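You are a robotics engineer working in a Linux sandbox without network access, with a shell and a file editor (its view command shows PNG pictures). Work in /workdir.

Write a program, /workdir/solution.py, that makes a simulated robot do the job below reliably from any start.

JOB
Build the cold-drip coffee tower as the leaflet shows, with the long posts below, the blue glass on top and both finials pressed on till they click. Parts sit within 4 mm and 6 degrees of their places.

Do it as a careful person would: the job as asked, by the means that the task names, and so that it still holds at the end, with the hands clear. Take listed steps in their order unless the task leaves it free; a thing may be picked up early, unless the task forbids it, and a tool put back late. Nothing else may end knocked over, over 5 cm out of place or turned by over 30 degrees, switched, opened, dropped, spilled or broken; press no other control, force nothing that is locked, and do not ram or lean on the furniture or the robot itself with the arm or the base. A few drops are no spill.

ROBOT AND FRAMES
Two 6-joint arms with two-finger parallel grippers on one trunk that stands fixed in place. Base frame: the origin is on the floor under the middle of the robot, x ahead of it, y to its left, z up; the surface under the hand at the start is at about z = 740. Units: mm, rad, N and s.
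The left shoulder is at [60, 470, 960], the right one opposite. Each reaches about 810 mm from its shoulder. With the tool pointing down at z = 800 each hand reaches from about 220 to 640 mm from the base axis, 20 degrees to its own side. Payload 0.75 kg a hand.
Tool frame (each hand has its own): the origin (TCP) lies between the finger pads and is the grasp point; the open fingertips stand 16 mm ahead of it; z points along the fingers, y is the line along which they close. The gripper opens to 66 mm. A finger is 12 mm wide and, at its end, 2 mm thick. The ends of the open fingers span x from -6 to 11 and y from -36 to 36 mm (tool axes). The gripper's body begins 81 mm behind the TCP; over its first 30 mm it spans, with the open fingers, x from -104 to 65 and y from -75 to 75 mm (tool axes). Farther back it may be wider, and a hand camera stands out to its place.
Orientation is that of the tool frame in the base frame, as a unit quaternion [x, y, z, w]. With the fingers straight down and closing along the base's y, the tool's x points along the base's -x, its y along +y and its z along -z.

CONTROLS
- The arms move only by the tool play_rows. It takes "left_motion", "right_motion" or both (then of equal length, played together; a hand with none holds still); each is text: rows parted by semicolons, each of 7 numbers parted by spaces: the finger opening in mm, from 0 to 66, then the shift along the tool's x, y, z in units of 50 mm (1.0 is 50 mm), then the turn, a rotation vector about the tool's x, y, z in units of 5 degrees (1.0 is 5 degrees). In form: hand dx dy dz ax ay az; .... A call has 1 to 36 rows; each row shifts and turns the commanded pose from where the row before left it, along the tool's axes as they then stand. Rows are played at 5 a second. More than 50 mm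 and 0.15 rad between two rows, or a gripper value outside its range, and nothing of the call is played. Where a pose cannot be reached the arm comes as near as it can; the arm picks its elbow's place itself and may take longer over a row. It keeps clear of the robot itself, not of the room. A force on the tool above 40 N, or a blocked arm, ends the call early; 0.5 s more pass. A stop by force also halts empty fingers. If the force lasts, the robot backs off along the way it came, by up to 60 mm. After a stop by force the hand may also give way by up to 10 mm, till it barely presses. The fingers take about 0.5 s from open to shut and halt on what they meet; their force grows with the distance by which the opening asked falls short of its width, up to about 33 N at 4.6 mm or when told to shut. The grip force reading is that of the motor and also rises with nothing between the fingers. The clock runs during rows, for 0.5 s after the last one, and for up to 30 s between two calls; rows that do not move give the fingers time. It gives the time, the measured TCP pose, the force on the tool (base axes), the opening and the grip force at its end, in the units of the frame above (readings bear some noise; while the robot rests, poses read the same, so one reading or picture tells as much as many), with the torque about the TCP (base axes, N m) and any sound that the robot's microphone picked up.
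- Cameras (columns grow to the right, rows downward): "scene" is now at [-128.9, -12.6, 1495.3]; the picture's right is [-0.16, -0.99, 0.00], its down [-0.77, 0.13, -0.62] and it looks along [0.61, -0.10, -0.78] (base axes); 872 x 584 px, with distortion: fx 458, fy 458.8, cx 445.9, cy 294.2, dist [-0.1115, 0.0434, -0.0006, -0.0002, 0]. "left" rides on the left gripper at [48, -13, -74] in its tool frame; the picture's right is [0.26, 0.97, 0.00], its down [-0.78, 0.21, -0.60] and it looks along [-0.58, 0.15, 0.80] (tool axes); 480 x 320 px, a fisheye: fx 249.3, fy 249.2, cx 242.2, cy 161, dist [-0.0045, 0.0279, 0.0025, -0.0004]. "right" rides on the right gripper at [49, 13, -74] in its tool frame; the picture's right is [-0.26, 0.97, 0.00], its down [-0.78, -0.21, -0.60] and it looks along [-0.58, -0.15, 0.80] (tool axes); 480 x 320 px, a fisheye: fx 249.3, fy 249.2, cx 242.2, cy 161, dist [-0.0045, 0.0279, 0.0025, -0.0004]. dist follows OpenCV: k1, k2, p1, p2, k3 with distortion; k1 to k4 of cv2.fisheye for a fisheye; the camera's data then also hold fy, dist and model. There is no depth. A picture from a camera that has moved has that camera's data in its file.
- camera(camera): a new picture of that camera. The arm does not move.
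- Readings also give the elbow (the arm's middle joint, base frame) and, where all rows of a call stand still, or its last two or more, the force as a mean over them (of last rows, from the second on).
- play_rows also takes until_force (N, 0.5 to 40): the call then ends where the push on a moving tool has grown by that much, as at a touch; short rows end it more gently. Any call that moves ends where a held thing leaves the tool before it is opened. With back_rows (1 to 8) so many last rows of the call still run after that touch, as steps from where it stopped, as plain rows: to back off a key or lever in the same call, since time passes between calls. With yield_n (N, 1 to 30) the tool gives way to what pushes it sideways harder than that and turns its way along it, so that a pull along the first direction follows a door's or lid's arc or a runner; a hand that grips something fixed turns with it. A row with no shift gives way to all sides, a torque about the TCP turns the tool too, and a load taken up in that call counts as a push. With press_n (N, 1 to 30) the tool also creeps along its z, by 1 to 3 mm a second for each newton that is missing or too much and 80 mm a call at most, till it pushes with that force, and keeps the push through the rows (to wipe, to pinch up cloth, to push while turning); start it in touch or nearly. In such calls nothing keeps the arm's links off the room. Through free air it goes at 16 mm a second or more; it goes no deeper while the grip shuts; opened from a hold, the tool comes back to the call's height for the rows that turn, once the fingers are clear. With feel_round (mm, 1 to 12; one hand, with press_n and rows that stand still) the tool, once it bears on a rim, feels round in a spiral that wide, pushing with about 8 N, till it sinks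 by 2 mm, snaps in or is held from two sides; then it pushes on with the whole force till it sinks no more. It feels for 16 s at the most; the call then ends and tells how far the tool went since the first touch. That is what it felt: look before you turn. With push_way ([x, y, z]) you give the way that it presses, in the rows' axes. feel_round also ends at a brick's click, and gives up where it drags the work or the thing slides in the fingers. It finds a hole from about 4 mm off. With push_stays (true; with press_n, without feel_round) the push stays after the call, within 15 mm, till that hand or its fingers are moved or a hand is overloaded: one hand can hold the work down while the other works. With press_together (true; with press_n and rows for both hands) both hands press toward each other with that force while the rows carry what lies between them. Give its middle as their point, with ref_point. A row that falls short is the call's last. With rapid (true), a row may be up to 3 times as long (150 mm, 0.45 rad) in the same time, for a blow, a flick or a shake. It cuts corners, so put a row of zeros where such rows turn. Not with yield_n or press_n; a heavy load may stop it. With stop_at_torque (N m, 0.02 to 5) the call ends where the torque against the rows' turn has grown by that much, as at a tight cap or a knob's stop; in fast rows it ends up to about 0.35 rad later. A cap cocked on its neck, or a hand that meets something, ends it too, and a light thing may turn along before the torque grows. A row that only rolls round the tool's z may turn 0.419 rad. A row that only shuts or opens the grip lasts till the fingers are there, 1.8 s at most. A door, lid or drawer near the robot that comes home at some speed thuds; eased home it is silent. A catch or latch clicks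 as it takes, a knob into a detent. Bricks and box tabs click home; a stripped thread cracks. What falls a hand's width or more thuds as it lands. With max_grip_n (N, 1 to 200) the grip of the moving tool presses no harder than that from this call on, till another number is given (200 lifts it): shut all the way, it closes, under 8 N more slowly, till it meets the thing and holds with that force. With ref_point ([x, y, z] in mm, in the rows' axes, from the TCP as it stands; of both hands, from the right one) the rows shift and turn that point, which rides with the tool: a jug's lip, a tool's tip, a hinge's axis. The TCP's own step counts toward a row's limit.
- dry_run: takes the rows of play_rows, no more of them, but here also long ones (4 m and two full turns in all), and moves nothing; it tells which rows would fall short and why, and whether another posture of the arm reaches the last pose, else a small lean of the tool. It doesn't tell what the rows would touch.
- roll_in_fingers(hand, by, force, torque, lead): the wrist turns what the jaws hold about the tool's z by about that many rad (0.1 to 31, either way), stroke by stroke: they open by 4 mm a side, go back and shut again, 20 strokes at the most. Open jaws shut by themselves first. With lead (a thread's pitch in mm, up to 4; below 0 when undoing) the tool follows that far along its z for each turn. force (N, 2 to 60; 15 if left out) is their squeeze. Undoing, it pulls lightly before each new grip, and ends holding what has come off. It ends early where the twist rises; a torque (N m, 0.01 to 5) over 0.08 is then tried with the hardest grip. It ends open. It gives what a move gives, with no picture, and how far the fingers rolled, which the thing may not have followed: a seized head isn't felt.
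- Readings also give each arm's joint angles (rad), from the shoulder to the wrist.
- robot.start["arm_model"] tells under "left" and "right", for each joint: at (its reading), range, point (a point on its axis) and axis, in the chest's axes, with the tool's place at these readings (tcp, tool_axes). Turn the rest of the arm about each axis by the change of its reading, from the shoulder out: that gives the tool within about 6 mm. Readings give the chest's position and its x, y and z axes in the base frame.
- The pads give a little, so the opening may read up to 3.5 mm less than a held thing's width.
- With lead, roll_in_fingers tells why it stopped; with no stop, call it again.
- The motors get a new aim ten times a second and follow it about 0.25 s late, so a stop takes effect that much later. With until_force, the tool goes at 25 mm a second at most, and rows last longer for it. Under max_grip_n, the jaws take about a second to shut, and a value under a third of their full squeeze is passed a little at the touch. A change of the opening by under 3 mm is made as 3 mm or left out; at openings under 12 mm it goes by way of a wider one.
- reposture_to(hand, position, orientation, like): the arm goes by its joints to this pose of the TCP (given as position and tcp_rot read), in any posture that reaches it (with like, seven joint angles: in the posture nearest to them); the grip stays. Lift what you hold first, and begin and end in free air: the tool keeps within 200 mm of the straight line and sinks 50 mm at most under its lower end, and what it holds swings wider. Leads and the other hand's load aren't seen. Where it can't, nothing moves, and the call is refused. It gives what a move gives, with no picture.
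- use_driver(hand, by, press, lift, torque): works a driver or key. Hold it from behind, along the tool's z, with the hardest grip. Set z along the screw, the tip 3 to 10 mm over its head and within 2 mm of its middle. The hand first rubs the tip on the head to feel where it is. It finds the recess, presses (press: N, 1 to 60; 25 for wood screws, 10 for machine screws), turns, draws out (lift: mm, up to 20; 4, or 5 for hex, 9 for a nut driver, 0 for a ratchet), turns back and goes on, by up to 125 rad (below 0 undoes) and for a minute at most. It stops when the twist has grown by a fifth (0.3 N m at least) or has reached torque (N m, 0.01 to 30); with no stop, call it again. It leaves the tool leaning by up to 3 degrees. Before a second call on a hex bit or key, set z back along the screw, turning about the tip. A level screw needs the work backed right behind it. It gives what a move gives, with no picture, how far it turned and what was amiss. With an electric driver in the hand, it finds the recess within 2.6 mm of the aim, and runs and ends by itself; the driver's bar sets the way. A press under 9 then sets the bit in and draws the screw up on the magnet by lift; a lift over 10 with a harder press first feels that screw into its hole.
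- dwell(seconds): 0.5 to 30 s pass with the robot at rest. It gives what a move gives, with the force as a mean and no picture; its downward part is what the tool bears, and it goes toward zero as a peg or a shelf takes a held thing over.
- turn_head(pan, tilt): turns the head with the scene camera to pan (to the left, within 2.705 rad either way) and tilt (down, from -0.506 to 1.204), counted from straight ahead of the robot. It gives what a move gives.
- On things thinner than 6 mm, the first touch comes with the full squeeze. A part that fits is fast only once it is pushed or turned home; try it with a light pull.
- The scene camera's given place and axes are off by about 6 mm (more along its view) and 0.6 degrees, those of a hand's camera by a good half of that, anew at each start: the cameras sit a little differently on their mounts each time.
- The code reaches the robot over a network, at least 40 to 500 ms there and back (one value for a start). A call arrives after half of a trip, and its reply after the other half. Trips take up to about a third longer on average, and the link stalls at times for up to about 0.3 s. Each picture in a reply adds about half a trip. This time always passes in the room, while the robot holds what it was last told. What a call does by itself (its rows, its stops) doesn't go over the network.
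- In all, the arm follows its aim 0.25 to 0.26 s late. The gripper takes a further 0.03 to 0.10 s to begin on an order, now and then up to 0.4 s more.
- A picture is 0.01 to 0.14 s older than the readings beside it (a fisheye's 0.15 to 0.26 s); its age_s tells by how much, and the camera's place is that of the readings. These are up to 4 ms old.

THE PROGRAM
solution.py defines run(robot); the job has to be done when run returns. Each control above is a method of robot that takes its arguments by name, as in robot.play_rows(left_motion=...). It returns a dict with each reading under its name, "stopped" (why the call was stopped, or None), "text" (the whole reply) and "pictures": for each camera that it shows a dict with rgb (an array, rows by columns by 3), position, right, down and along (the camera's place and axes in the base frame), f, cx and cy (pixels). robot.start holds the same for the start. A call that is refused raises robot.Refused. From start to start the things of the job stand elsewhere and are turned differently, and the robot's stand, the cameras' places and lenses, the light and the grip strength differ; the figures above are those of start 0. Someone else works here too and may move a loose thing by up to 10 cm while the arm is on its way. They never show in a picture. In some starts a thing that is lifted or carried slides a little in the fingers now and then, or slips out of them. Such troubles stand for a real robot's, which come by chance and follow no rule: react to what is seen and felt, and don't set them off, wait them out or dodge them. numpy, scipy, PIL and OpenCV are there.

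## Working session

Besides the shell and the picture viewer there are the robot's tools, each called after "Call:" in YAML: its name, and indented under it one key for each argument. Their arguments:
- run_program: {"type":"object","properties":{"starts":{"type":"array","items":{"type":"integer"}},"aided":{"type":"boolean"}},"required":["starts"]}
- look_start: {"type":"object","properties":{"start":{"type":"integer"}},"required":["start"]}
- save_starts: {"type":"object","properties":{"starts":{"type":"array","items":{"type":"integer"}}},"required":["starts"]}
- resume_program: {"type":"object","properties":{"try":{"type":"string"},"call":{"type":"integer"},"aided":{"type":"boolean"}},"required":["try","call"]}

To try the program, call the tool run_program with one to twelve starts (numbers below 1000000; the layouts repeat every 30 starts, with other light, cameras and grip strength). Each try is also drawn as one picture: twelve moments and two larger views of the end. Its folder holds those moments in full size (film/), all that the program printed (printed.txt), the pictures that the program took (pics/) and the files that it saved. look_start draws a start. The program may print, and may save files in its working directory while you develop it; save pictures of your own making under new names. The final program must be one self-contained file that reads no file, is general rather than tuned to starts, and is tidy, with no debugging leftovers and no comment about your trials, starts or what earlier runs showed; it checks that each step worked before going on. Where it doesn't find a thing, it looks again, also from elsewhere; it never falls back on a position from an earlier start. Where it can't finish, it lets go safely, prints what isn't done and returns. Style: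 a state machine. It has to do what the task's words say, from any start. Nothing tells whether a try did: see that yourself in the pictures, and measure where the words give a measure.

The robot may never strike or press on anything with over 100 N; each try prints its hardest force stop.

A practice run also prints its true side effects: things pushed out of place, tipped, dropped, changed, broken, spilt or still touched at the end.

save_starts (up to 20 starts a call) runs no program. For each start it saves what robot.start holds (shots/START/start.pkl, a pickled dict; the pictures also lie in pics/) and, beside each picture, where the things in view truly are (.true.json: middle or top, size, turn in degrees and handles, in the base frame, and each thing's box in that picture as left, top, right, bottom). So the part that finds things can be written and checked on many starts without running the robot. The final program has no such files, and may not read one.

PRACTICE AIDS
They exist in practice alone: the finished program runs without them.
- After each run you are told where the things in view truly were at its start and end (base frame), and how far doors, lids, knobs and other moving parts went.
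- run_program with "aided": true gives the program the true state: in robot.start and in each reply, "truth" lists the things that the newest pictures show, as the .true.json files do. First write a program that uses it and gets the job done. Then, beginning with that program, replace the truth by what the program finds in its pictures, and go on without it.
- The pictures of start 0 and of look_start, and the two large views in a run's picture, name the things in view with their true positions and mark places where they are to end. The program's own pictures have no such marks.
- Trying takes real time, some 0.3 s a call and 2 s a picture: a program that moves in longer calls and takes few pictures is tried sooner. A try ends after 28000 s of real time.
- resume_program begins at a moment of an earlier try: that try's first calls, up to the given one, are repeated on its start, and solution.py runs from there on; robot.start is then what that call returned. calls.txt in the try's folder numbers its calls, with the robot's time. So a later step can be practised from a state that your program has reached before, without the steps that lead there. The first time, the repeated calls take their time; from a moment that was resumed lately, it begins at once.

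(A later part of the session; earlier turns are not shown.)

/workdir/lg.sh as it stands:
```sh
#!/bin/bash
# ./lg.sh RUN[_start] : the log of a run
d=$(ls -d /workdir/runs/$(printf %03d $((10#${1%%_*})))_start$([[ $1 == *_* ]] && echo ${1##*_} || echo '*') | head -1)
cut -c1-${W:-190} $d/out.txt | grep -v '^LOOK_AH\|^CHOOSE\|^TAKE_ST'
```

Call:
run_program:
  starts: [1,2,4,6,7,9,10,11,12,13,14,15]
  aided: true

```text
start 1: the program ran to its end; ended at 622 s after 375 calls; force stops 0; side effects: none; picture: runs/036_start1/film.png
truly, at the start (base frame, mm): iron tower base middle [538.0, 94.0, 759.0], turned -157.0 degrees; long post middle [592.0, 385.0, 817.0], turned -71.0 degrees; short post middle [625.0, 291.0, 797.0], turned -71.0 degrees; wooden bridge middle [322.0, 333.0, 746.0], turned 105.0 degrees; long post middle [608.0, 338.0, 817.0], turned -71.0 degrees; short post middle [641.0, 243.0, 797.0], turned -71.0 degrees; wooden bridge middle [481.0, 331.0, 746.0], turned -85.0 degrees; small carafe middle [608.0, -275.0, 778.0], turned -179.0 degrees; amber brewing glass middle [386.0, -134.0, 769.0], turned -14.0 degrees; stemmed filter middle [441.0, -325.0, 774.0], turned 101.0 degrees; blue water glass middle [581.0, -86.0, 780.0], turned -54.0 degrees; wooden lid middle [363.0, 22.0, 755.0], turned 29.0 degrees; brass finial middle [312.0, 157.0, 752.0], turned -140.0 degrees; brass finial middle [455.0, -89.0, 752.0], turned 172.0 degrees; peg board middle [617.0, 314.0, 752.0], turned -71.0 degrees
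truly, at the end (base frame, mm): iron tower base middle [538.0, 94.0, 759.0], turned -157.0 degrees; long post middle [476.0, 67.0, 827.0], turned -107.0 degrees; wooden bridge middle [539.0, 94.0, 954.0], turned 23.0 degrees; long post middle [600.0, 121.0, 827.0], turned -96.0 degrees; short post middle [476.0, 67.0, 924.0], turned -97.0 degrees; wooden bridge middle [538.0, 94.0, 871.0], turned 23.0 degrees; small carafe middle [539.0, 94.0, 798.0], turned -83.0 degrees; amber brewing glass middle [539.0, 93.0, 886.0], turned 13.0 degrees; blue water glass middle [539.0, 94.0, 980.0], turned -31.0 degrees; wooden lid middle [389.0, 99.0, 755.0], turned 29.0 degrees; brass finial middle [476.0, 67.0, 973.0], turned -178.0 degrees
trouble: the lid is not where it was
trouble: no way to bring the lid to its seat
trouble: no way to bring the lid to its seat
trouble: no way to bring the lid to its seat
trouble: no way to bring the lid to its seat
trouble: no way to bring the lid to its seat
trouble: no way to bring the lid to its seat
trouble: no way to bring the lid to its seat
trouble: no way to bring the lid to its seat
not done: lid

start 2: the program ran to its end; ended at 673 s after 381 calls; force stops 0; side effects: none; picture: runs/036_start2/film.png
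truly, at the start (base frame, mm): iron tower base middle [450.0, -196.0, 759.0], turned -18.0 degrees; long post middle [532.0, 155.0, 817.0], turned -84.0 degrees; short post middle [543.0, 55.0, 797.0], turned -84.0 degrees; wooden bridge middle [263.0, 50.0, 746.0], turned -93.0 degrees; long post middle [538.0, 105.0, 817.0], turned -84.0 degrees; short post middle [549.0, 6.0, 797.0], turned -84.0 degrees; wooden bridge middle [428.0, 84.0, 746.0], turned -87.0 degrees; small carafe middle [240.0, -469.0, 778.0], turned 84.0 degrees; amber brewing glass middle [540.0, -321.0, 769.0], turned -90.0 degrees; stemmed filter middle [628.0, -129.0, 774.0], turned 171.0 degrees; blue water glass middle [494.0, -500.0, 780.0], turned -103.0 degrees; wooden lid middle [326.0, -345.0, 755.0], turned -66.0 degrees; brass finial middle [253.0, -258.0, 752.0], turned -6.0 degrees; brass finial middle [251.0, -172.0, 752.0], turned -61.0 degrees; juice beaker middle [345.0, 705.0, 773.0], turned -90.0 degrees; strainer cone middle [450.0, 745.0, 774.0], turned -90.0 degrees
truly, at the end (base frame, mm): iron tower base middle [450.0, -196.0, 759.0], turned -18.0 degrees; long post middle [515.0, -216.0, 827.0], turned -138.0 degrees; short post middle [515.0, -216.0, 924.0], turned -93.0 degrees; wooden bridge middle [452.0, -196.0, 871.0], turned 163.0 degrees; long post middle [386.0, -175.0, 827.0], turned -172.0 degrees; short post middle [386.0, -175.0, 924.0], turned -88.0 degrees; wooden bridge middle [451.0, -195.0, 954.0], turned 162.0 degrees; small carafe middle [451.0, -196.0, 798.0], turned -5.0 degrees; amber brewing glass middle [452.0, -196.0, 886.0], turned -83.0 degrees; stemmed filter middle [452.0, -195.0, 895.0], turned 178.0 degrees; blue water glass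 middle [452.0, -196.0, 980.0], turned -72.0 degrees; wooden lid middle [451.0, -196.0, 1028.0], turned -83.0 degrees; brass finial middle [386.0, -175.0, 973.0], turned -23.0 degrees; brass finial middle [515.0, -216.0, 973.0], turned -142.0 degrees; juice beaker middle [345.0, 705.0, 773.0], turned -90.0 degrees; auger middle [340.0, 795.0, 778.0], turned -90.0 degrees
the tower is built

start 4: the program ran to its end; ended at 229 s after 83 calls; force stops 0; side effects: none; picture: runs/036_start4/film.png
truly, at the start (base frame, mm): iron tower base middle [436.0, -151.0, 759.0], turned -94.0 degrees; long post middle [407.0, 208.0, 817.0], turned -59.0 degrees; short post middle [459.0, 122.0, 797.0], turned -59.0 degrees; wooden bridge middle [290.0, -87.0, 746.0], turned -90.0 degrees; long post middle [433.0, 165.0, 817.0], turned -59.0 degrees; short post middle [485.0, 79.0, 797.0], turned -59.0 degrees; wooden bridge middle [631.0, 153.0, 746.0], turned -64.0 degrees; small carafe middle [578.0, -216.0, 778.0], turned 96.0 degrees; amber brewing glass middle [515.0, -503.0, 769.0], turned 147.0 degrees; stemmed filter middle [293.0, 121.0, 774.0], turned 4.0 degrees; blue water glass middle [344.0, -324.0, 780.0], turned 134.0 degrees; wooden lid middle [551.0, -385.0, 755.0], turned 78.0 degrees; brass finial middle [306.0, 240.0, 752.0], turned -98.0 degrees; brass finial middle [331.0, -208.0, 752.0], turned -173.0 degrees; peg board middle [446.0, 143.0, 752.0], turned -59.0 degrees
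truly, at the end (base frame, mm): iron tower base middle [436.0, -151.0, 759.0], turned -94.0 degrees; long post middle [407.0, 208.0, 817.0], turned -59.0 degrees; short post middle [459.0, 122.0, 797.0], turned -59.0 degrees; wooden bridge middle [290.0, -87.0, 746.0], turned -90.0 degrees; long post middle [433.0, 165.0, 817.0], turned -59.0 degrees; short post middle [485.0, 79.0, 797.0], turned -59.0 degrees; wooden bridge middle [631.0, 153.0, 746.0], turned -64.0 degrees; small carafe middle [583.0, -309.0, 778.0], turned 136.0 degrees; amber brewing glass middle [515.0, -503.0, 769.0], turned 147.0 degrees; stemmed filter middle [293.0, 121.0, 774.0], turned 4.0 degrees; blue water glass middle [344.0, -324.0, 780.0], turned 134.0 degrees; wooden lid middle [551.0, -385.0, 755.0], turned 78.0 degrees; brass finial middle [306.0, 240.0, 752.0], turned -98.0 degrees; brass finial middle [331.0, -208.0, 752.0], turned -173.0 degrees; juice beaker middle [395.0, 805.0, 773.0], turned -90.0 degrees
trouble: the carafe is not where it was
trouble: the carafe is not where it was
trouble: the carafe is not where it was
trouble: the carafe is not where it was
trouble: the carafe is not where it was
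trouble: the carafe is not where it was
trouble: the carafe is not where it was
trouble: the carafe is not where it was
trouble: the carafe is not where it was
not done: carafe, long post, long post, bridge, amber glass, filter, short post, short post, bridge, finial, finial, blue glass, lid

start 6: the program ran to its end; ended at 719 s after 428 calls; force stops 0; side effects: none; picture: runs/036_start6/film.png
truly, at the start (base frame, mm): iron tower base middle [517.0, -118.0, 759.0], turned -83.0 degrees; long post middle [583.0, 222.0, 817.0], turned -74.0 degrees; short post middle [611.0, 126.0, 797.0], turned -74.0 degrees; wooden bridge middle [335.0, 99.0, 746.0], turned 92.0 degrees; long post middle [597.0, 174.0, 817.0], turned -74.0 degrees; short post middle [625.0, 78.0, 797.0], turned -74.0 degrees; wooden bridge middle [466.0, 130.0, 746.0], turned -103.0 degrees; small carafe middle [490.0, -378.0, 778.0], turned -179.0 degrees; amber brewing glass middle [650.0, -160.0, 769.0], turned -139.0 degrees; stemmed filter middle [374.0, -98.0, 774.0], turned -67.0 degrees; blue water glass middle [643.0, -253.0, 780.0], turned 98.0 degrees; wooden lid middle [370.0, -486.0, 755.0], turned 87.0 degrees; brass finial middle [410.0, -187.0, 752.0], turned 80.0 degrees; brass finial middle [529.0, -313.0, 752.0], turned -113.0 degrees; juice beaker middle [395.0, 755.0, 773.0], turned -90.0 degrees; auger middle [390.0, 845.0, 778.0], turned -90.0 degrees
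truly, at the end (base frame, mm): iron tower base middle [517.0, -118.0, 759.0], turned -83.0 degrees; long post middle [525.0, -185.0, 827.0], turned -144.0 degrees; short post middle [525.0, -185.0, 924.0], turned -132.0 degrees; wooden bridge middle [518.0, -117.0, 871.0], turned 97.0 degrees; long post middle [509.0, -50.0, 827.0], turned -107.0 degrees; short post middle [509.0, -49.0, 924.0], turned -83.0 degrees; wooden bridge middle [518.0, -117.0, 954.0], turned -83.0 degrees; small carafe middle [517.0, -117.0, 798.0], turned -154.0 degrees; amber brewing glass middle [519.0, -117.0, 886.0], turned -78.0 degrees; stemmed filter middle [519.0, -116.0, 895.0], turned -76.0 degrees; blue water glass middle [519.0, -116.0, 980.0], turned 99.0 degrees; wooden lid middle [519.0, -115.0, 1028.0], turned 125.0 degrees; brass finial middle [509.0, -49.0, 973.0], turned 94.0 degrees; brass finial middle [525.0, -185.0, 973.0], turned -100.0 degrees; juice beaker middle [395.0, 755.0, 773.0], turned -90.0 degrees; auger middle [390.0, 845.0, 778.0], turned -90.0 degrees
trouble: the right arm stopped: right hand out of reach, approached as far as the arm can
the tower is built

start 7: the program ran to its end; ended at 660 s after 358 calls; force stops 0; side effects: none; picture: runs/036_start7/film.png
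truly, at the start (base frame, mm): iron tower base middle [550.0, -36.0, 759.0], turned 11.0 degrees; long post middle [562.0, 240.0, 817.0], turned -99.0 degrees; short post middle [545.0, 141.0, 797.0], turned -99.0 degrees; wooden bridge middle [275.0, 154.0, 746.0], turned -82.0 degrees; long post middle [553.0, 190.0, 817.0], turned -99.0 degrees; short post middle [537.0, 92.0, 797.0], turned -99.0 degrees; wooden bridge middle [408.0, 201.0, 746.0], turned -83.0 degrees; small carafe middle [312.0, -6.0, 778.0], turned 89.0 degrees; amber brewing glass middle [562.0, -194.0, 769.0], turned 94.0 degrees; stemmed filter middle [275.0, -243.0, 774.0], turned 83.0 degrees; blue water glass middle [296.0, -123.0, 780.0], turned 50.0 degrees; wooden lid middle [546.0, -366.0, 755.0], turned -119.0 degrees; brass finial middle [459.0, -229.0, 752.0], turned 46.0 degrees; brass finial middle [364.0, -284.0, 752.0], turned 72.0 degrees; peg board middle [549.0, 166.0, 752.0], turned -99.0 degrees; coffee tower leaflet middle [743.0, -357.0, 873.0], turned -92.0 degrees
truly, at the end (base frame, mm): iron tower base middle [550.0, -36.0, 759.0], turned 11.0 degrees; long post middle [617.0, -23.0, 827.0], turned -25.0 degrees; short post middle [617.0, -23.0, 924.0], turned -109.0 degrees; wooden bridge middle [551.0, -36.0, 871.0], turned -168.0 degrees; long post middle [483.0, -50.0, 827.0], turned -122.0 degrees; short post middle [483.0, -50.0, 924.0], turned -132.0 degrees; wooden bridge middle [550.0, -36.0, 954.0], turned 12.0 degrees; small carafe middle [550.0, -36.0, 798.0], turned 77.0 degrees; amber brewing glass middle [550.0, -36.0, 886.0], turned 94.0 degrees; stemmed filter middle [551.0, -35.0, 895.0], turned 71.0 degrees; blue water glass middle [550.0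, -36.0, 980.0], turned 50.0 degrees; wooden lid middle [549.0, -36.0, 1028.0], turned -83.0 degrees; brass finial middle [483.0, -50.0, 973.0], turned 34.0 degrees; brass finial middle [617.0, -23.0, 973.0], turned 72.0 degrees; juice beaker middle [345.0, 805.0, 773.0], turned -90.0 degrees
the tower is built

start 9: the program ran to its end; ended at 669 s after 427 calls; force stops 0; side effects: none; picture: runs/036_start9/film.png
truly, at the start (base frame, mm): iron tower base middle [575.0, -122.0, 759.0], turned 4.0 degrees; long post middle [711.0, 161.0, 817.0], turned -130.0 degrees; short post middle [648.0, 84.0, 797.0], turned -130.0 degrees; wooden bridge middle [372.0, 84.0, 746.0], turned 104.0 degrees; long post middle [680.0, 122.0, 817.0], turned -130.0 degrees; short post middle [616.0, 45.0, 797.0], turned -130.0 degrees; wooden bridge middle [487.0, 115.0, 746.0], turned -91.0 degrees; small carafe middle [461.0, -533.0, 778.0], turned 89.0 degrees; amber brewing glass middle [506.0, -390.0, 769.0], turned 50.0 degrees; stemmed filter middle [485.0, -242.0, 774.0], turned 23.0 degrees; blue water glass middle [380.0, -339.0, 780.0], turned 125.0 degrees; wooden lid middle [609.0, -420.0, 755.0], turned -168.0 degrees; brass finial middle [332.0, -61.0, 752.0], turned 170.0 degrees; brass finial middle [458.0, -2.0, 752.0], turned -171.0 degrees; peg board middle [664.0, 103.0, 752.0], turned -130.0 degrees
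truly, at the end (base frame, mm): iron tower base middle [575.0, -122.0, 759.0], turned 4.0 degrees; long post middle [507.0, -126.0, 827.0], turned -153.0 degrees; short post middle [508.0, -126.0, 924.0], turned -127.0 degrees; wooden bridge middle [576.0, -122.0, 871.0], turned 4.0 degrees; long post middle [643.0, -117.0, 827.0], turned 161.0 degrees; short post middle [643.0, -117.0, 924.0], turned 148.0 degrees; wooden bridge middle [575.0, -121.0, 954.0], turned -176.0 degrees; small carafe middle [575.0, -122.0, 798.0], turned 153.0 degrees; amber brewing glass middle [576.0, -122.0, 886.0], turned 78.0 degrees; stemmed filter middle [577.0, -121.0, 895.0], turned 50.0 degrees; blue water glass middle [575.0, -120.0, 980.0], turned 129.0 degrees; wooden lid middle [574.0, -120.0, 1028.0], turned -151.0 degrees; brass finial middle [643.0, -117.0, 973.0], turned 139.0 degrees; brass finial middle [508.0, -126.0, 973.0], turned -179.0 degrees; juice beaker middle [445.0, 755.0, 773.0], turned -90.0 degrees
the tower is built

start 10: the program ran to its end; ended at 684 s after 428 calls; force stops 0; side effects: none; picture: runs/036_start10/film.png
truly, at the start (base frame, mm): iron tower base middle [577.0, -231.0, 759.0], turned -67.0 degrees; long post middle [635.0, 201.0, 817.0], turned -125.0 degrees; short post middle [578.0, 119.0, 797.0], turned -125.0 degrees; wooden bridge middle [375.0, 10.0, 746.0], turned 87.0 degrees; long post middle [606.0, 160.0, 817.0], turned -125.0 degrees; short post middle [549.0, 78.0, 797.0], turned -125.0 degrees; wooden bridge middle [395.0, 262.0, 746.0], turned 138.0 degrees; small carafe middle [501.0, -393.0, 778.0], turned -82.0 degrees; amber brewing glass middle [379.0, -377.0, 769.0], turned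 31.0 degrees; stemmed filter middle [618.0, -50.0, 774.0], turned -88.0 degrees; blue water glass middle [508.0, -489.0, 780.0], turned -146.0 degrees; wooden lid middle [428.0, -268.0, 755.0], turned 145.0 degrees; brass finial middle [447.0, -172.0, 752.0], turned -65.0 degrees; brass finial middle [352.0, -207.0, 752.0], turned -44.0 degrees; juice beaker middle [445.0, 755.0, 773.0], turned -90.0 degrees; auger middle [440.0, 845.0, 778.0], turned -90.0 degrees
truly, at the end (base frame, mm): iron tower base middle [577.0, -231.0, 759.0], turned -67.0 degrees; long post middle [604.0, -293.0, 827.0], turned -174.0 degrees; short post middle [604.0, -294.0, 924.0], turned 163.0 degrees; wooden bridge middle [576.0, -231.0, 871.0], turned 113.0 degrees; long post middle [550.0, -168.0, 827.0], turned 161.0 degrees; short post middle [550.0, -168.0, 924.0], turned -151.0 degrees; wooden bridge middle [578.0, -231.0, 954.0], turned 113.0 degrees; small carafe middle [577.0, -231.0, 798.0], turned -41.0 degrees; amber brewing glass middle [577.0, -230.0, 886.0], turned 43.0 degrees; stemmed filter middle [577.0, -230.0, 895.0], turned -95.0 degrees; blue water glass middle [579.0, -230.0, 980.0], turned -118.0 degrees; wooden lid middle [577.0, -229.0, 1028.0], turned 150.0 degrees; brass finial middle [550.0, -168.0, 973.0], turned -84.0 degrees; brass finial middle [604.0, -294.0, 973.0], turned -75.0 degrees; juice beaker middle [445.0, 755.0, 773.0], turned -90.0 degrees
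the tower is built

start 11: the program ran to its end; ended at 645 s after 415 calls; force stops 0; side effects: none; picture: runs/036_start11/film.png
truly, at the start (base frame, mm): iron tower base middle [609.0, -75.0, 759.0], turned -180.0 degrees; long post middle [553.0, 219.0, 817.0], turned -73.0 degrees; short post middle [583.0, 123.0, 797.0], turned -73.0 degrees; wooden bridge middle [299.0, 176.0, 746.0], turned -49.0 degrees; long post middle [568.0, 171.0, 817.0], turned -73.0 degrees; short post middle [598.0, 76.0, 797.0], turned -73.0 degrees; wooden bridge middle [335.0, -18.0, 746.0], turned 173.0 degrees; small carafe middle [467.0, -502.0, 778.0], turned 59.0 degrees; amber brewing glass middle [505.0, -236.0, 769.0], turned 93.0 degrees; stemmed filter middle [342.0, -212.0, 774.0], turned 143.0 degrees; blue water glass middle [608.0, -216.0, 780.0], turned -133.0 degrees; wooden lid middle [419.0, -259.0, 755.0], turned -101.0 degrees; brass finial middle [366.0, -146.0, 752.0], turned -144.0 degrees; brass finial middle [259.0, -302.0, 752.0], turned -177.0 degrees; juice beaker middle [395.0, 755.0, 773.0], turned -90.0 degrees; auger middle [390.0, 845.0, 778.0], turned -90.0 degrees
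truly, at the end (base frame, mm): iron tower base middle [609.0, -75.0, 759.0], turned -180.0 degrees; long post middle [677.0, -75.0, 827.0], turned -84.0 degrees; short post middle [678.0, -75.0, 924.0], turned -119.0 degrees; wooden bridge middle [610.0, -75.0, 954.0], turned -179.0 degrees; long post middle [541.0, -76.0, 827.0], turned -145.0 degrees; short post middle [541.0, -76.0, 924.0], turned -132.0 degrees; wooden bridge middle [608.0, -75.0, 871.0], turned -180.0 degrees; small carafe middle [610.0, -75.0, 798.0], turned 169.0 degrees; amber brewing glass middle [608.0, -75.0, 886.0], turned 117.0 degrees; stemmed filter middle [608.0, -75.0, 895.0], turned 133.0 degrees; blue water glass middle [610.0, -74.0, 980.0], turned 168.0 degrees; wooden lid middle [610.0, -75.0, 1028.0], turned -100.0 degrees; brass finial middle [678.0, -75.0, 973.0], turned -155.0 degrees; brass finial middle [541.0, -76.0, 973.0], turned 64.0 degrees; juice beaker middle [395.0, 755.0, 773.0], turned -90.0 degrees; auger middle [390.0, 845.0, 778.0], turned -90.0 degrees
trouble: the carafe is not where it was
the tower is built

start 12: the program ran to its end; ended at 412 s after 241 calls; force stops 0; side effects: none; picture: runs/036_start12/film.png
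truly, at the start (base frame, mm): iron tower base middle [527.0, -82.0, 759.0], turned -175.0 degrees; long post middle [674.0, 125.0, 817.0], turned -91.0 degrees; short post middle [672.0, 25.0, 797.0], turned -91.0 degrees; wooden bridge middle [342.0, 156.0, 746.0], turned -96.0 degrees; long post middle [673.0, 75.0, 817.0], turned -91.0 degrees; short post middle [671.0, -25.0, 797.0], turned -91.0 degrees; wooden bridge middle [502.0, 111.0, 746.0], turned -73.0 degrees; small carafe middle [384.0, -283.0, 778.0], turned -5.0 degrees; amber brewing glass middle [621.0, -405.0, 769.0], turned -112.0 degrees; stemmed filter middle [355.0, -106.0, 774.0], turned -95.0 degrees; blue water glass middle [436.0, -415.0, 780.0], turned -90.0 degrees; wooden lid middle [527.0, -236.0, 755.0], turned -102.0 degrees; brass finial middle [342.0, -12.0, 752.0], turned -35.0 degrees; brass finial middle [591.0, -273.0, 752.0], turned -99.0 degrees; peg board middle [673.0, 50.0, 752.0], turned -91.0 degrees
truly, at the end (base frame, mm): iron tower base middle [527.0, -82.0, 759.0], turned -175.0 degrees; long post middle [595.0, -76.0, 827.0], turned -104.0 degrees; short post middle [594.0, -77.0, 924.0], turned -152.0 degrees; wooden bridge middle [528.0, -81.0, 871.0], turned -175.0 degrees; long post middle [459.0, -88.0, 827.0], turned -115.0 degrees; short post middle [671.0, -25.0, 797.0], turned -91.0 degrees; wooden bridge middle [502.0, 111.0, 746.0], turned -73.0 degrees; small carafe middle [526.0, -83.0, 798.0], turned 0.0 degrees; amber brewing glass middle [528.0, -81.0, 886.0], turned -83.0 degrees; stemmed filter middle [529.0, -80.0, 895.0], turned -102.0 degrees; blue water glass middle [436.0, -415.0, 780.0], turned -90.0 degrees; wooden lid middle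 [527.0, -236.0, 755.0], turned -102.0 degrees; brass finial middle [342.0, -12.0, 752.0], turned -35.0 degrees; brass finial middle [591.0, -273.0, 752.0], turned -99.0 degrees; juice beaker middle [445.0, 805.0, 773.0], turned -90.0 degrees
trouble: no way to bring the short post to its seat
trouble: no way to bring the short post to its seat
trouble: no way to bring the short post to its seat
trouble: no way to bring the short post to its seat
trouble: no way to bring the short post to its seat
trouble: no way to bring the short post to its seat
trouble: no way to bring the short post to its seat
trouble: no way to bring the short post to its seat
trouble: no way to bring the short post to its seat
not done: short post, bridge, finial, finial, blue glass, lid

start 13: the program ran to its end; ended at 759 s after 408 calls; force stops 0; side effects: none; picture: runs/036_start13/film.png
truly, at the start (base frame, mm): iron tower base middle [458.0, -266.0, 759.0], turned -92.0 degrees; long post middle [558.0, 113.0, 817.0], turned -106.0 degrees; short post middle [530.0, 17.0, 797.0], turned -106.0 degrees; wooden bridge middle [228.0, 123.0, 746.0], turned -94.0 degrees; long post middle [544.0, 65.0, 817.0], turned -106.0 degrees; short post middle [517.0, -31.0, 797.0], turned -106.0 degrees; wooden bridge middle [393.0, 145.0, 746.0], turned -92.0 degrees; small carafe middle [547.0, -473.0, 778.0], turned 98.0 degrees; amber brewing glass middle [312.0, -219.0, 769.0], turned -85.0 degrees; stemmed filter middle [237.0, -357.0, 774.0], turned -131.0 degrees; blue water glass middle [589.0, -344.0, 780.0], turned 48.0 degrees; wooden lid middle [430.0, -446.0, 755.0], turned -101.0 degrees; brass finial middle [348.0, -344.0, 752.0], turned 122.0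 degrees; brass finial middle [207.0, -21.0, 752.0], turned 132.0 degrees; juice beaker middle [345.0, 755.0, 773.0], turned -90.0 degrees; strainer cone middle [450.0, 795.0, 774.0], turned -90.0 degrees
truly, at the end (base frame, mm): iron tower base middle [458.0, -266.0, 759.0], turned -92.0 degrees; long post middle [460.0, -198.0, 827.0], turned -153.0 degrees; short post middle [461.0, -198.0, 924.0], turned -116.0 degrees; wooden bridge middle [457.0, -266.0, 954.0], turned 88.0 degrees; long post middle [455.0, -334.0, 827.0], turned -165.0 degrees; short post middle [455.0, -334.0, 924.0], turned -140.0 degrees; wooden bridge middle [458.0, -265.0, 871.0], turned -92.0 degrees; small carafe middle [458.0, -266.0, 798.0], turned 129.0 degrees; amber brewing glass middle [458.0, -264.0, 886.0], turned -118.0 degrees; stemmed filter middle [458.0, -264.0, 895.0], turned -138.0 degrees; blue water glass middle [458.0, -265.0, 980.0], turned 16.0 degrees; wooden lid middle [457.0, -265.0, 1028.0], turned -85.0 degrees; brass finial middle [455.0, -334.0, 973.0], turned 77.0 degrees; brass finial middle [461.0, -198.0, 973.0], turned -10.0 degrees; juice beaker middle [345.0, 755.0, 773.0], turned -90.0 degrees; strainer cone middle [450.0, 795.0, 774.0], turned -90.0 degrees
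trouble: the amber glass is not where it was
trouble: the right arm stopped: stopped in row 4 (right hand): the held thing left the tool; the commanded pose is now the measured one
the tower is built

start 14: the program ran to its end; ended at 659 s after 356 calls; force stops 0; side effects: none; picture: runs/036_start14/film.png
truly, at the start (base frame, mm): iron tower base middle [478.0, 93.0, 759.0], turned -179.0 degrees; long post middle [422.0, 381.0, 817.0], turned -81.0 degrees; short post middle [437.0, 282.0, 797.0], turned -81.0 degrees; wooden bridge middle [232.0, 328.0, 746.0], turned -85.0 degrees; long post middle [429.0, 332.0, 817.0], turned -81.0 degrees; short post middle [445.0, 233.0, 797.0], turned -81.0 degrees; wooden bridge middle [334.0, 256.0, 746.0], turned -88.0 degrees; small carafe middle [400.0, -335.0, 778.0], turned 96.0 degrees; amber brewing glass middle [304.0, 95.0, 769.0], turned -79.0 degrees; stemmed filter middle [447.0, -46.0, 774.0], turned 180.0 degrees; blue water glass middle [276.0, -143.0, 780.0], turned -43.0 degrees; wooden lid middle [213.0, 72.0, 755.0], turned 121.0 degrees; brass finial middle [403.0, -51.0, 752.0], turned -176.0 degrees; brass finial middle [478.0, -215.0, 752.0], turned -99.0 degrees; peg board middle [433.0, 307.0, 752.0], turned -81.0 degrees
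truly, at the end (base frame, mm): iron tower base middle [478.0, 93.0, 759.0], turned -179.0 degrees; long post middle [411.0, 92.0, 827.0], turned -106.0 degrees; short post middle [546.0, 93.0, 924.0], turned -84.0 degrees; wooden bridge middle [479.0, 92.0, 954.0], turned 1.0 degrees; long post middle [546.0, 93.0, 827.0], turned -94.0 degrees; short post middle [410.0, 92.0, 924.0], turned -96.0 degrees; wooden bridge middle [479.0, 92.0, 871.0], turned 1.0 degrees; small carafe middle [478.0, 92.0, 798.0], turned 120.0 degrees; amber brewing glass middle [479.0, 91.0, 886.0], turned -66.0 degrees; stemmed filter middle [479.0, 90.0, 895.0], turned 156.0 degrees; blue water glass middle [479.0, 92.0, 980.0], turned -18.0 degrees; wooden lid middle [479.0, 92.0, 1028.0], turned -130.0 degrees; brass finial middle [546.0, 93.0, 973.0], turned -176.0 degrees; brass finial middle [410.0, 92.0, 973.0], turned -72.0 degrees; peg board middle [433.0, 307.0, 752.0], turned -81.0 degrees
the tower is built

start 15: the program ran to its end; ended at 590 s after 388 calls; force stops 0; side effects: none; picture: runs/036_start15/film.png
truly, at the start (base frame, mm): iron tower base middle [497.0, -92.0, 759.0], turned -92.0 degrees; long post middle [635.0, 57.0, 817.0], turned -95.0 degrees; short post middle [625.0, -42.0, 797.0], turned -95.0 degrees; wooden bridge middle [311.0, 86.0, 746.0], turned 69.0 degrees; long post middle [630.0, 8.0, 817.0], turned -95.0 degrees; short post middle [621.0, -92.0, 797.0], turned -95.0 degrees; wooden bridge middle [480.0, 153.0, 746.0], turned -82.0 degrees; small carafe middle [522.0, -260.0, 778.0], turned -110.0 degrees; amber brewing glass middle [465.0, -392.0, 769.0], turned -108.0 degrees; stemmed filter middle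 [388.0, -114.0, 774.0], turned -14.0 degrees; blue water glass middle [663.0, -195.0, 780.0], turned 78.0 degrees; wooden lid middle [348.0, -346.0, 755.0], turned 142.0 degrees; brass finial middle [314.0, -155.0, 752.0], turned 52.0 degrees; brass finial middle [402.0, -231.0, 752.0], turned -66.0 degrees; peg board middle [628.0, -17.0, 752.0], turned -95.0 degrees
truly, at the end (base frame, mm): iron tower base middle [498.0, -62.0, 759.0], turned -91.0 degrees; long post middle [496.0, -130.0, 827.0], turned -128.0 degrees; short post middle [500.0, 6.0, 924.0], turned -57.0 degrees; wooden bridge middle [499.0, -63.0, 871.0], turned 89.0 degrees; long post middle [500.0, 6.0, 827.0], turned -55.0 degrees; short post middle [496.0, -131.0, 924.0], turned -128.0 degrees; wooden bridge middle [498.0, -63.0, 954.0], turned -92.0 degrees; small carafe middle [499.0, -62.0, 798.0], turned -93.0 degrees; amber brewing glass middle [500.0, -63.0, 886.0], turned -67.0 degrees; stemmed filter middle [499.0, -62.0, 895.0], turned -26.0 degrees; blue water glass middle [498.0, -63.0, 980.0], turned 107.0 degrees; wooden lid middle [499.0, -63.0, 1028.0], turned 160.0 degrees; brass finial middle [500.0, 6.0, 973.0], turned 69.0 degrees; brass finial middle [496.0, -131.0, 973.0], turned -61.0 degrees; juice beaker middle [395.0, 755.0, 773.0], turned -90.0 degrees; auger middle [390.0, 845.0, 778.0], turned -90.0 degrees
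trouble: the right arm stopped: stopped in row 5 (right hand): the held thing left the tool; the commanded pose is now the measured one
the tower is built
```

```bash
cd /workdir; ./lg.sh 36_4 | tail -90
```

```text
COMB [0] call 29 t 69 real 131 
   30 76s mv R to [ 230. -520. 1020.] err [-0.2 -0.   0. ] dq [-1 -1  1  0  0 -2] F [ 3 -2  2] w 66.0 g 0
   31 look S caraf 85 | err [ 9.9  7.  -8.3] tilt 0 | mean 95 of 19 
   32 look S caraf 86 | err [10.   6.8 -8.3] tilt 0 | mean 96 of 19 
APPROACH [0] call 32 t 76 real 149 carafe right pitch 55 w 60 side 0 stop [ 580. -250.  740.] at [ 629.1 -314.1  769.2]
   33 87s mv R to [ 558. -291.  819.] err [ 0.3  1.  -0. ] dq [ 1  1  0 -4 -3  7] F [-5 -3  3] w 66.0 g 0
   34 look R caraf 27 | err [10.   6.9 -8.3] tilt 0 | mean 79 of 5 caraf:27
## trouble: the carafe is not where it was
RECOVER [0] call 34 t 87 real 159 
   36 90s mv R to [ 538. -283.  852.] err [0.8 1.7 1.2] dq [ 4  1 -6 -3  5  7] F [ 7  3 -3] w 66.0 g 0
   37 look S caraf -1 | err [10.   6.9 -8.3] tilt 0 | mean 97 of 16 
      find carafe 1 was [ 629.1 -314.   769.2] -> False
      find carafe 31 was [ 629.1 -314.   769.2] -> False
COMB [0] call 37 t 90 real 168 
   38 98s mv R to [ 230. -520. 1020.] err [-0.1  1.5  0. ] dq [ 8  3 -2  0  5  7] F [ 3 -1  1] w 66.0 g 0
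   39 look S caraf 85 | err [10.   6.7 -8.3] tilt 0 | mean 96 of 19 
   40 look S caraf 88 | err [10.1  6.7 -8.3] tilt 0 | mean 96 of 19 
APPROACH [0] call 40 t 98 real 187 carafe right pitch 55 w 60 side 0 stop [ 580. -250.  740.] at [ 629.2 -314.2  769.2]
   41 109s mv R to [ 558. -291.  819.] err [ 0.3  1.2 -1.1] dq [ 1  4 -3  1 -1  0] F [-3 -3  1] w 66.0 g 0
   42 look R caraf 25 | err [10.1  6.7 -8.3] tilt 0 | mean 80 of 5 caraf:25
## trouble: the carafe is not where it was
RECOVER [0] call 42 t 109 real 202 
   44 112s mv R to [ 538. -283.  851.] err [0.6 1.4 1.6] dq [ 3  0 -5 -1  5  2] F [ 7  4 -4] w 66.0 g 0
   45 look S caraf -1 | err [10.1  6.7 -8.3] tilt 0 | mean 96 of 16 
      find carafe 1 was [ 629.2 -314.2  769.2] -> False
      find carafe 31 was [ 629.2 -314.2  769.2] -> False
COMB [0] call 45 t 112 real 207 
   46 120s mv R to [ 230. -520. 1020.] err [-0.2  0.9 -1.2] dq [ 7 -3  6 -2 -5  7] F [ 5 -1  2] w 66.0 g 0
   47 look S caraf 88 | err [10.1  6.6 -8.3] tilt 0 | mean 96 of 19 
   48 look S caraf 85 | err [10.1  6.6 -8.3] tilt 0 | mean 95 of 19 
APPROACH [0] call 48 t 120 real 223 carafe right pitch 55 w 60 side 0 stop [ 580. -250.  740.] at [ 629.3 -314.2  769.2]
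   49 130s mv R to [ 559. -291.  819.] err [ 0.6 -0.2 -0.7] dq [-1  3 -3  4  0 -8] F [-6 -3  3] w 66.0 g 0
   50 look R caraf 23 | err [10.1  6.6 -8.3] tilt 0 | mean 79 of 5 caraf:23
## trouble: the carafe is not where it was
RECOVER [0] call 50 t 130 real 235 
   52 134s mv R to [ 538. -284.  851.] err [ 1.  -0.8  0.9] dq [-2 -1 -1 -4 -1  3] F [ 7  3 -4] w 66.0 g 0
   53 look S caraf -1 | err [10.1  6.6 -8.3] tilt 0 | mean 96 of 16 
      find carafe 1 was [ 629.3 -314.2  769.2] -> False
      find carafe 31 was [ 629.3 -314.2  769.2] -> False
COMB [0] call 53 t 134 real 242 
   54 141s mv R to [ 230. -520. 1020.] err [-0.3 -0.3  0.7] dq [-4  2 -3  2  6 -4] F [ 5 -1  1] w 66.0 g 0
   55 look S caraf 83 | err [10.1  6.5 -8.3] tilt 0 | mean 95 of 19 
   56 look S caraf 85 | err [10.2  6.5 -8.3] tilt 0 | mean 95 of 19 
APPROACH [0] call 56 t 141 real 266 carafe right pitch 55 w 60 side 0 stop [ 580. -250.  740.] at [ 629.3 -314.2  769.2]
   57 154s mv R to [ 559. -291.  819.] err [ 0.   1.3 -1.1] dq [ 3  3 -1 -7 -2  9] F [-5 -3  1] w 66.0 g 0
   58 look R caraf 25 | err [10.2  6.5 -8.3] tilt 0 | mean 77 of 5 caraf:25
## trouble: the carafe is not where it was
RECOVER [0] call 58 t 154 real 279 
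   60 157s mv R to [ 537. -283.  851.] err [ 0.9  0.  -0.1] dq [-2  1  1 -5 -7  2] F [ 6  4 -4] w 66.0 g 0
   61 look S caraf -1 | err [10.2  6.5 -8.3] tilt 0 | mean 97 of 16 
      find carafe 1 was [ 629.3 -314.2  769.2] -> False
      find carafe 31 was [ 629.3 -314.2  769.2] -> False
COMB [0] call 61 t 157 real 286 
   62 165s mv R to [ 230. -520. 1020.] err [-0.5 -0.5 -0.4] dq [-5  1  1  1  1 -8] F [4 0 2] w 66.0 g 0
   63 look S caraf 86 | err [10.2  6.5 -8.3] tilt 0 | mean 95 of 19 
   64 look S caraf 86 | err [10.2  6.5 -8.3] tilt 0 | mean 95 of 19 
APPROACH [0] call 64 t 165 real 304 carafe right pitch 55 w 60 side 0 stop [ 580. -250.  740.] at [ 629.3 -314.2  769.2]
   65 176s mv R to [ 559. -291.  819.] err [-0.5  1.5 -0.1] dq [ 5  1 -1 -5  4  9] F [-6 -3  2] w 66.0 g 0
   66 look R caraf 25 | err [10.2  6.5 -8.3] tilt 0 | mean 79 of 5 caraf:25
## trouble: the carafe is not where it was
RECOVER [0] call 66 t 176 real 321 
   68 180s mv R to [ 537. -283.  852.] err [0.3 1.4 0.9] dq [ 4  1 -4 -2  5  6] F [ 6  4 -4] w 66.0 g 0
   69 look S caraf -1 | err [10.2  6.5 -8.3] tilt 0 | mean 97 of 16 
      find carafe 1 was [ 629.3 -314.2  769.2] -> False
      find carafe 31 was [ 629.3 -314.2  769.2] -> False
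COMB [0] call 69 t 180 real 329 
   70 188s mv R to [ 230. -520. 1020.] err [0.3 0.6 0.7] dq [ 1  1 -3  3  3  1] F [ 4 -1  2] w 66.0 g 0
   71 look S caraf 83 | err [10.2  6.5 -8.3] tilt 0 | mean 95 of 19 
   72 look S caraf 83 | err [10.2  6.5 -8.3] tilt 0 | mean 95 of 19 
APPROACH [0] call 72 t 188 real 353 carafe right pitch 55 w 60 side 0 stop [ 580. -250.  740.] at [ 629.3 -314.2  769.2]
   73 198s mv R to [ 559. -291.  819.] err [-0.6  0.5 -0. ] dq [ 3  0  1 -5  3  4] F [-6 -2  2] w 66.0 g 0
   74 look R caraf 24 | err [10.2  6.5 -8.3] tilt 0 | mean 78 of 5 caraf:24
## trouble: the carafe is not where it was
RECOVER [0] call 74 t 198 real 366 
   76 202s mv R to [ 537. -283.  852.] err [ 0.4 -0.  -0.1] dq [ 1  1  0 -7  0  8] F [ 6  3 -4] w 66.0 g 0
   77 look S caraf -1 | err [10.2  6.5 -8.3] tilt 0 | mean 97 of 16 
      find carafe 1 was [ 629.4 -314.2  769.2] -> False
      find carafe 31 was [ 629.4 -314.2  769.2] -> False
COMB [0] call 77 t 202 real 373 
   78 210s mv R to [ 230. -520. 1020.] err [ 0.6  0.4 -0.3] dq [ 2  4 -2  1  1  3] F [ 5 -1  0] w 66.0 g 0
   79 look S caraf 81 | err [10.2  6.5 -8.3] tilt 0 | mean 95 of 19 
   80 look S caraf 85 | err [10.2  6.5 -8.3] tilt 0 | mean 95 of 19 
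APPROACH [0] call 80 t 210 real 391 carafe right pitch 55 w 60 side 0 stop [ 580. -250.  740.] at [ 629.3 -314.2  769.2]
   81 222s mv R to [ 559. -291.  819.] err [-1.1  2.  -0. ] dq [ 4 -1  0  4  1  0] F [-5 -2  2] w 66.0 g 0
   82 look R caraf 25 | err [10.2  6.5 -8.3] tilt 0 | mean 80 of 5 caraf:25
## trouble: the carafe is not where it was
GIVE_UP [0] call 82 t 222 real 402 
   83 229s mv R to [ 230. -520. 1020.] err [-0.8  0.8 -0. ] dq [ 4 -3  2 -1  2  0] F [4 0 0] w 66.0 g 0
## not done: carafe, long post, long post, bridge, amber glass, filter, short post, short post, bridge, finial, finial, blue glass, lid
END real 409 /workdir/runs/036_start4 True
```

```bash
cd /workdir; ./lg.sh 36_1 | tail -50 | cut -c1-170; echo; ./lg.sh 36_12 | grep -v ' mv \| look ' | tail -40
```

```text
   351 look L blue  93 off [-1.2  0.4 27.5] (1.3) sig [0.4 0.4 0.3] lean 0.3 inhand [ 0.8 -0.2 -2.3] | err [6.  0.5 0.7] tilt 0 | mean 92 of 13 
INSERT [11] call 351 t 571 real 1334 
   352 574s mv R to [ 542.   94. 1018.] err [-0.9  0.5  0.6] dq [  1  -2   5  15  -5 -14] F [0 1 3] w 59.7 g 32
   353 look R blue  78 off [-0.2  1.8 13.5] (1.9) sig [0.7 0.7 0.4] lean 1.2 inhand [ 0.9  0.  -2.6] | err [5.3 0.2 0.7] tilt 0 | mean 94 of 5 
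   354 look L blue  82 off [-0.6  1.5 13. ] (1.6) sig [0.5 0.5 0.3] lean 0.5 inhand [ 0.9 -0.  -2.1] | err [5.3 1.5 0.2] tilt 0 | mean 92 of 13 
   355 578s mv R to [ 542.   94. 1004.] err [ 0.1 -0.   1.6] dq [ 0 -2  0 -2 -2  4] F [2 0 2] w 59.7 g 32
   356 look R blue  83 off [0.6 1.2 0.1] (1.4) sig [0.7 0.8 0.4] lean 1.2 inhand [ 0.9  0.2 -2.6] | err [5.1 0.9 0.3] tilt 1 | mean 82 of 5 finia:38
   357 look L blue  84 off [0.4 1.1 0. ] (1.2) sig [0.5 0.6 0.3] lean 1.0 inhand [ 0.8  0.1 -2.2] | err [5.2 1.2 0.2] tilt 1 | mean 92 of 13 
RELEASE [11] call 357 t 578 real 1366 
   359 584s mv R to [ 517.   52. 1028.] err [-0.2 -0.2  0.4] dq [ 0 -2  2  1 -2 -1] F [ 9  7 -2] w 66.1 g 0
INSPECT [11] call 359 t 584 real 1376 
   360 look R blue  95 | err [4.9 0.9 0.9] tilt 0 | mean 79 of 7 finia:35 finge:38
   seated blue glass [-0.   0.  -0.3] lean 0.4
   361 look S blue  96 | err [4.8 0.9 0.8] tilt 0 | mean 94 of 13 
APPROACH [12] call 361 t 584 real 1383 lid left pitch 30 w 17 side 0 stop None at [368.5  23.2 740. ]
   362 592s mv L to [346.  40. 820.] err [ 0.5 -1.  -1.4] dq [ 1  6 -6 -2  3  3] F [-2  6  2] w 36.0 g 0
   363 look L lid 0 | err [-20.4 -75.8   0. ] tilt 0 | mean 74 of 5 lid:0
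## trouble: the lid is not where it was
RECOVER [12] call 363 t 592 real 1393 
   365 596s mv L to [330.  50. 853.] err [ 0.7  0.1 -0.7] dq [-2  1  3 -6 -7  7] F [ 3 -6 -3] w 36.0 g 0
   366 look S lid 0 | err [-20.5 -75.8   0. ] tilt 0 | mean 83 of 9 lid:0
      find lid 1 was [368.5  23.2 740. ] -> False
      find lid 31 was [368.5  23.2 740. ] -> (array([ 770.6, -260.6,  770. ]), 180)
## trouble: no way to bring the lid to its seat
RECOVER [12] call 366 t 596 real 1403 
   367 look S lid 68 | err [ 382.7 -357.5    0. ] tilt 0 | mean 91 of 9 
## trouble: no way to bring the lid to its seat
RECOVER [12] call 367 t 596 real 1410 
   368 look S lid 68 | err [ 382.7 -357.3    0. ] tilt 0 | mean 91 of 9 
## trouble: no way to bring the lid to its seat
RECOVER [12] call 368 t 596 real 1415 
   369 look S lid 73 | err [ 382.9 -357.1    0. ] tilt 0 | mean 92 of 9 
## trouble: no way to bring the lid to its seat
RECOVER [12] call 369 t 596 real 1419 
   370 look S lid 68 | err [ 382.9 -356.9    0. ] tilt 0 | mean 91 of 9 
## trouble: no way to bring the lid to its seat
RECOVER [12] call 370 t 596 real 1424 
   371 look S lid 63 | err [ 383.  -356.9    0. ] tilt 0 | mean 91 of 9 
## trouble: no way to bring the lid to its seat
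RECOVER [12] call 371 t 596 real 1428 
   372 look S lid 73 | err [ 383.  -356.8    0. ] tilt 0 | mean 93 of 9 
## trouble: no way to bring the lid to its seat
RECOVER [12] call 372 t 596 real 1433 
   373 look S lid 57 | err [ 383.  -356.7    0. ] tilt 0 | mean 90 of 9 lid:57
## trouble: no way to bring the lid to its seat
GIVE_UP [12] call 373 t 596 real 1437 
   374 617s mv L to [ 230.  520. 1020.] err [ 0.9  2.  -0.4] dq [-11   7  -3   1  -2 -11] F [4 0 1] w 66.1 g 0
   375 622s mv R to [ 230. -520. 1020.] err [ 0.7  0.3 -0.1] dq [-3  5 -2  5  1 -2] F [ 4 -1  2] w 66.1 g 0
## not done: lid
END real 1449 /workdir/runs/036_start1 True

APPROACH [5] call 161 t 274 real 611 filter right pitch 20 w 13 side 0 stop None at [ 355.1 -103.6  740. ]
GRASP [5] call 166 t 284 real 625 
CARRY [5] call 169 t 287 real 630 
ALIGN [5] call 171 t 295 real 642 
INSERT [5] call 176 t 298 real 654 
RELEASE [5] call 182 t 306 real 676 
INSPECT [5] call 184 t 311 real 685 
   seated filter [-0.3 -0.7  1.3] lean 0.6
APPROACH [6] call 186 t 311 real 692 short post left pitch 70 w 19 side -1 stop [350.  90. 740.] at [672.3  27.9 749.8]
GRASP [6] call 192 t 324 real 709 
CARRY [6] call 195 t 327 real 716 
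SET_DOWN [6] call 196 t 332 real 723 
APPROACH [6] call 203 t 339 real 743 short post right pitch 40 w 19 side -1 stop None at [350.3  88.5 740. ]
GRASP [6] call 210 t 355 real 762 
CARRY [6] call 213 t 358 real 769 
ALIGN [6] call 215 t 369 real 785 
INSERT [6] call 220 t 372 real 796 
RELEASE [6] call 226 t 377 real 824 
INSPECT [6] call 228 t 382 real 834 
   seated short post [ 0.3 -0.1 -1.1] lean 0.3
## trouble: no way to bring the short post to its seat
RECOVER [7] call 230 t 382 real 840 
## trouble: no way to bring the short post to its seat
RECOVER [7] call 232 t 386 real 847 
## trouble: no way to bring the short post to its seat
RECOVER [7] call 233 t 386 real 853 
## trouble: no way to bring the short post to its seat
RECOVER [7] call 234 t 386 real 859 
## trouble: no way to bring the short post to its seat
RECOVER [7] call 235 t 386 real 865 
## trouble: no way to bring the short post to its seat
RECOVER [7] call 236 t 386 real 871 
## trouble: no way to bring the short post to its seat
RECOVER [7] call 237 t 386 real 876 
## trouble: no way to bring the short post to its seat
RECOVER [7] call 238 t 386 real 882 
## trouble: no way to bring the short post to its seat
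GIVE_UP [7] call 239 t 386 real 887 
## not done: short post, bridge, finial, finial, blue glass, lid
END real 898 /workdir/runs/036_start12 True
```

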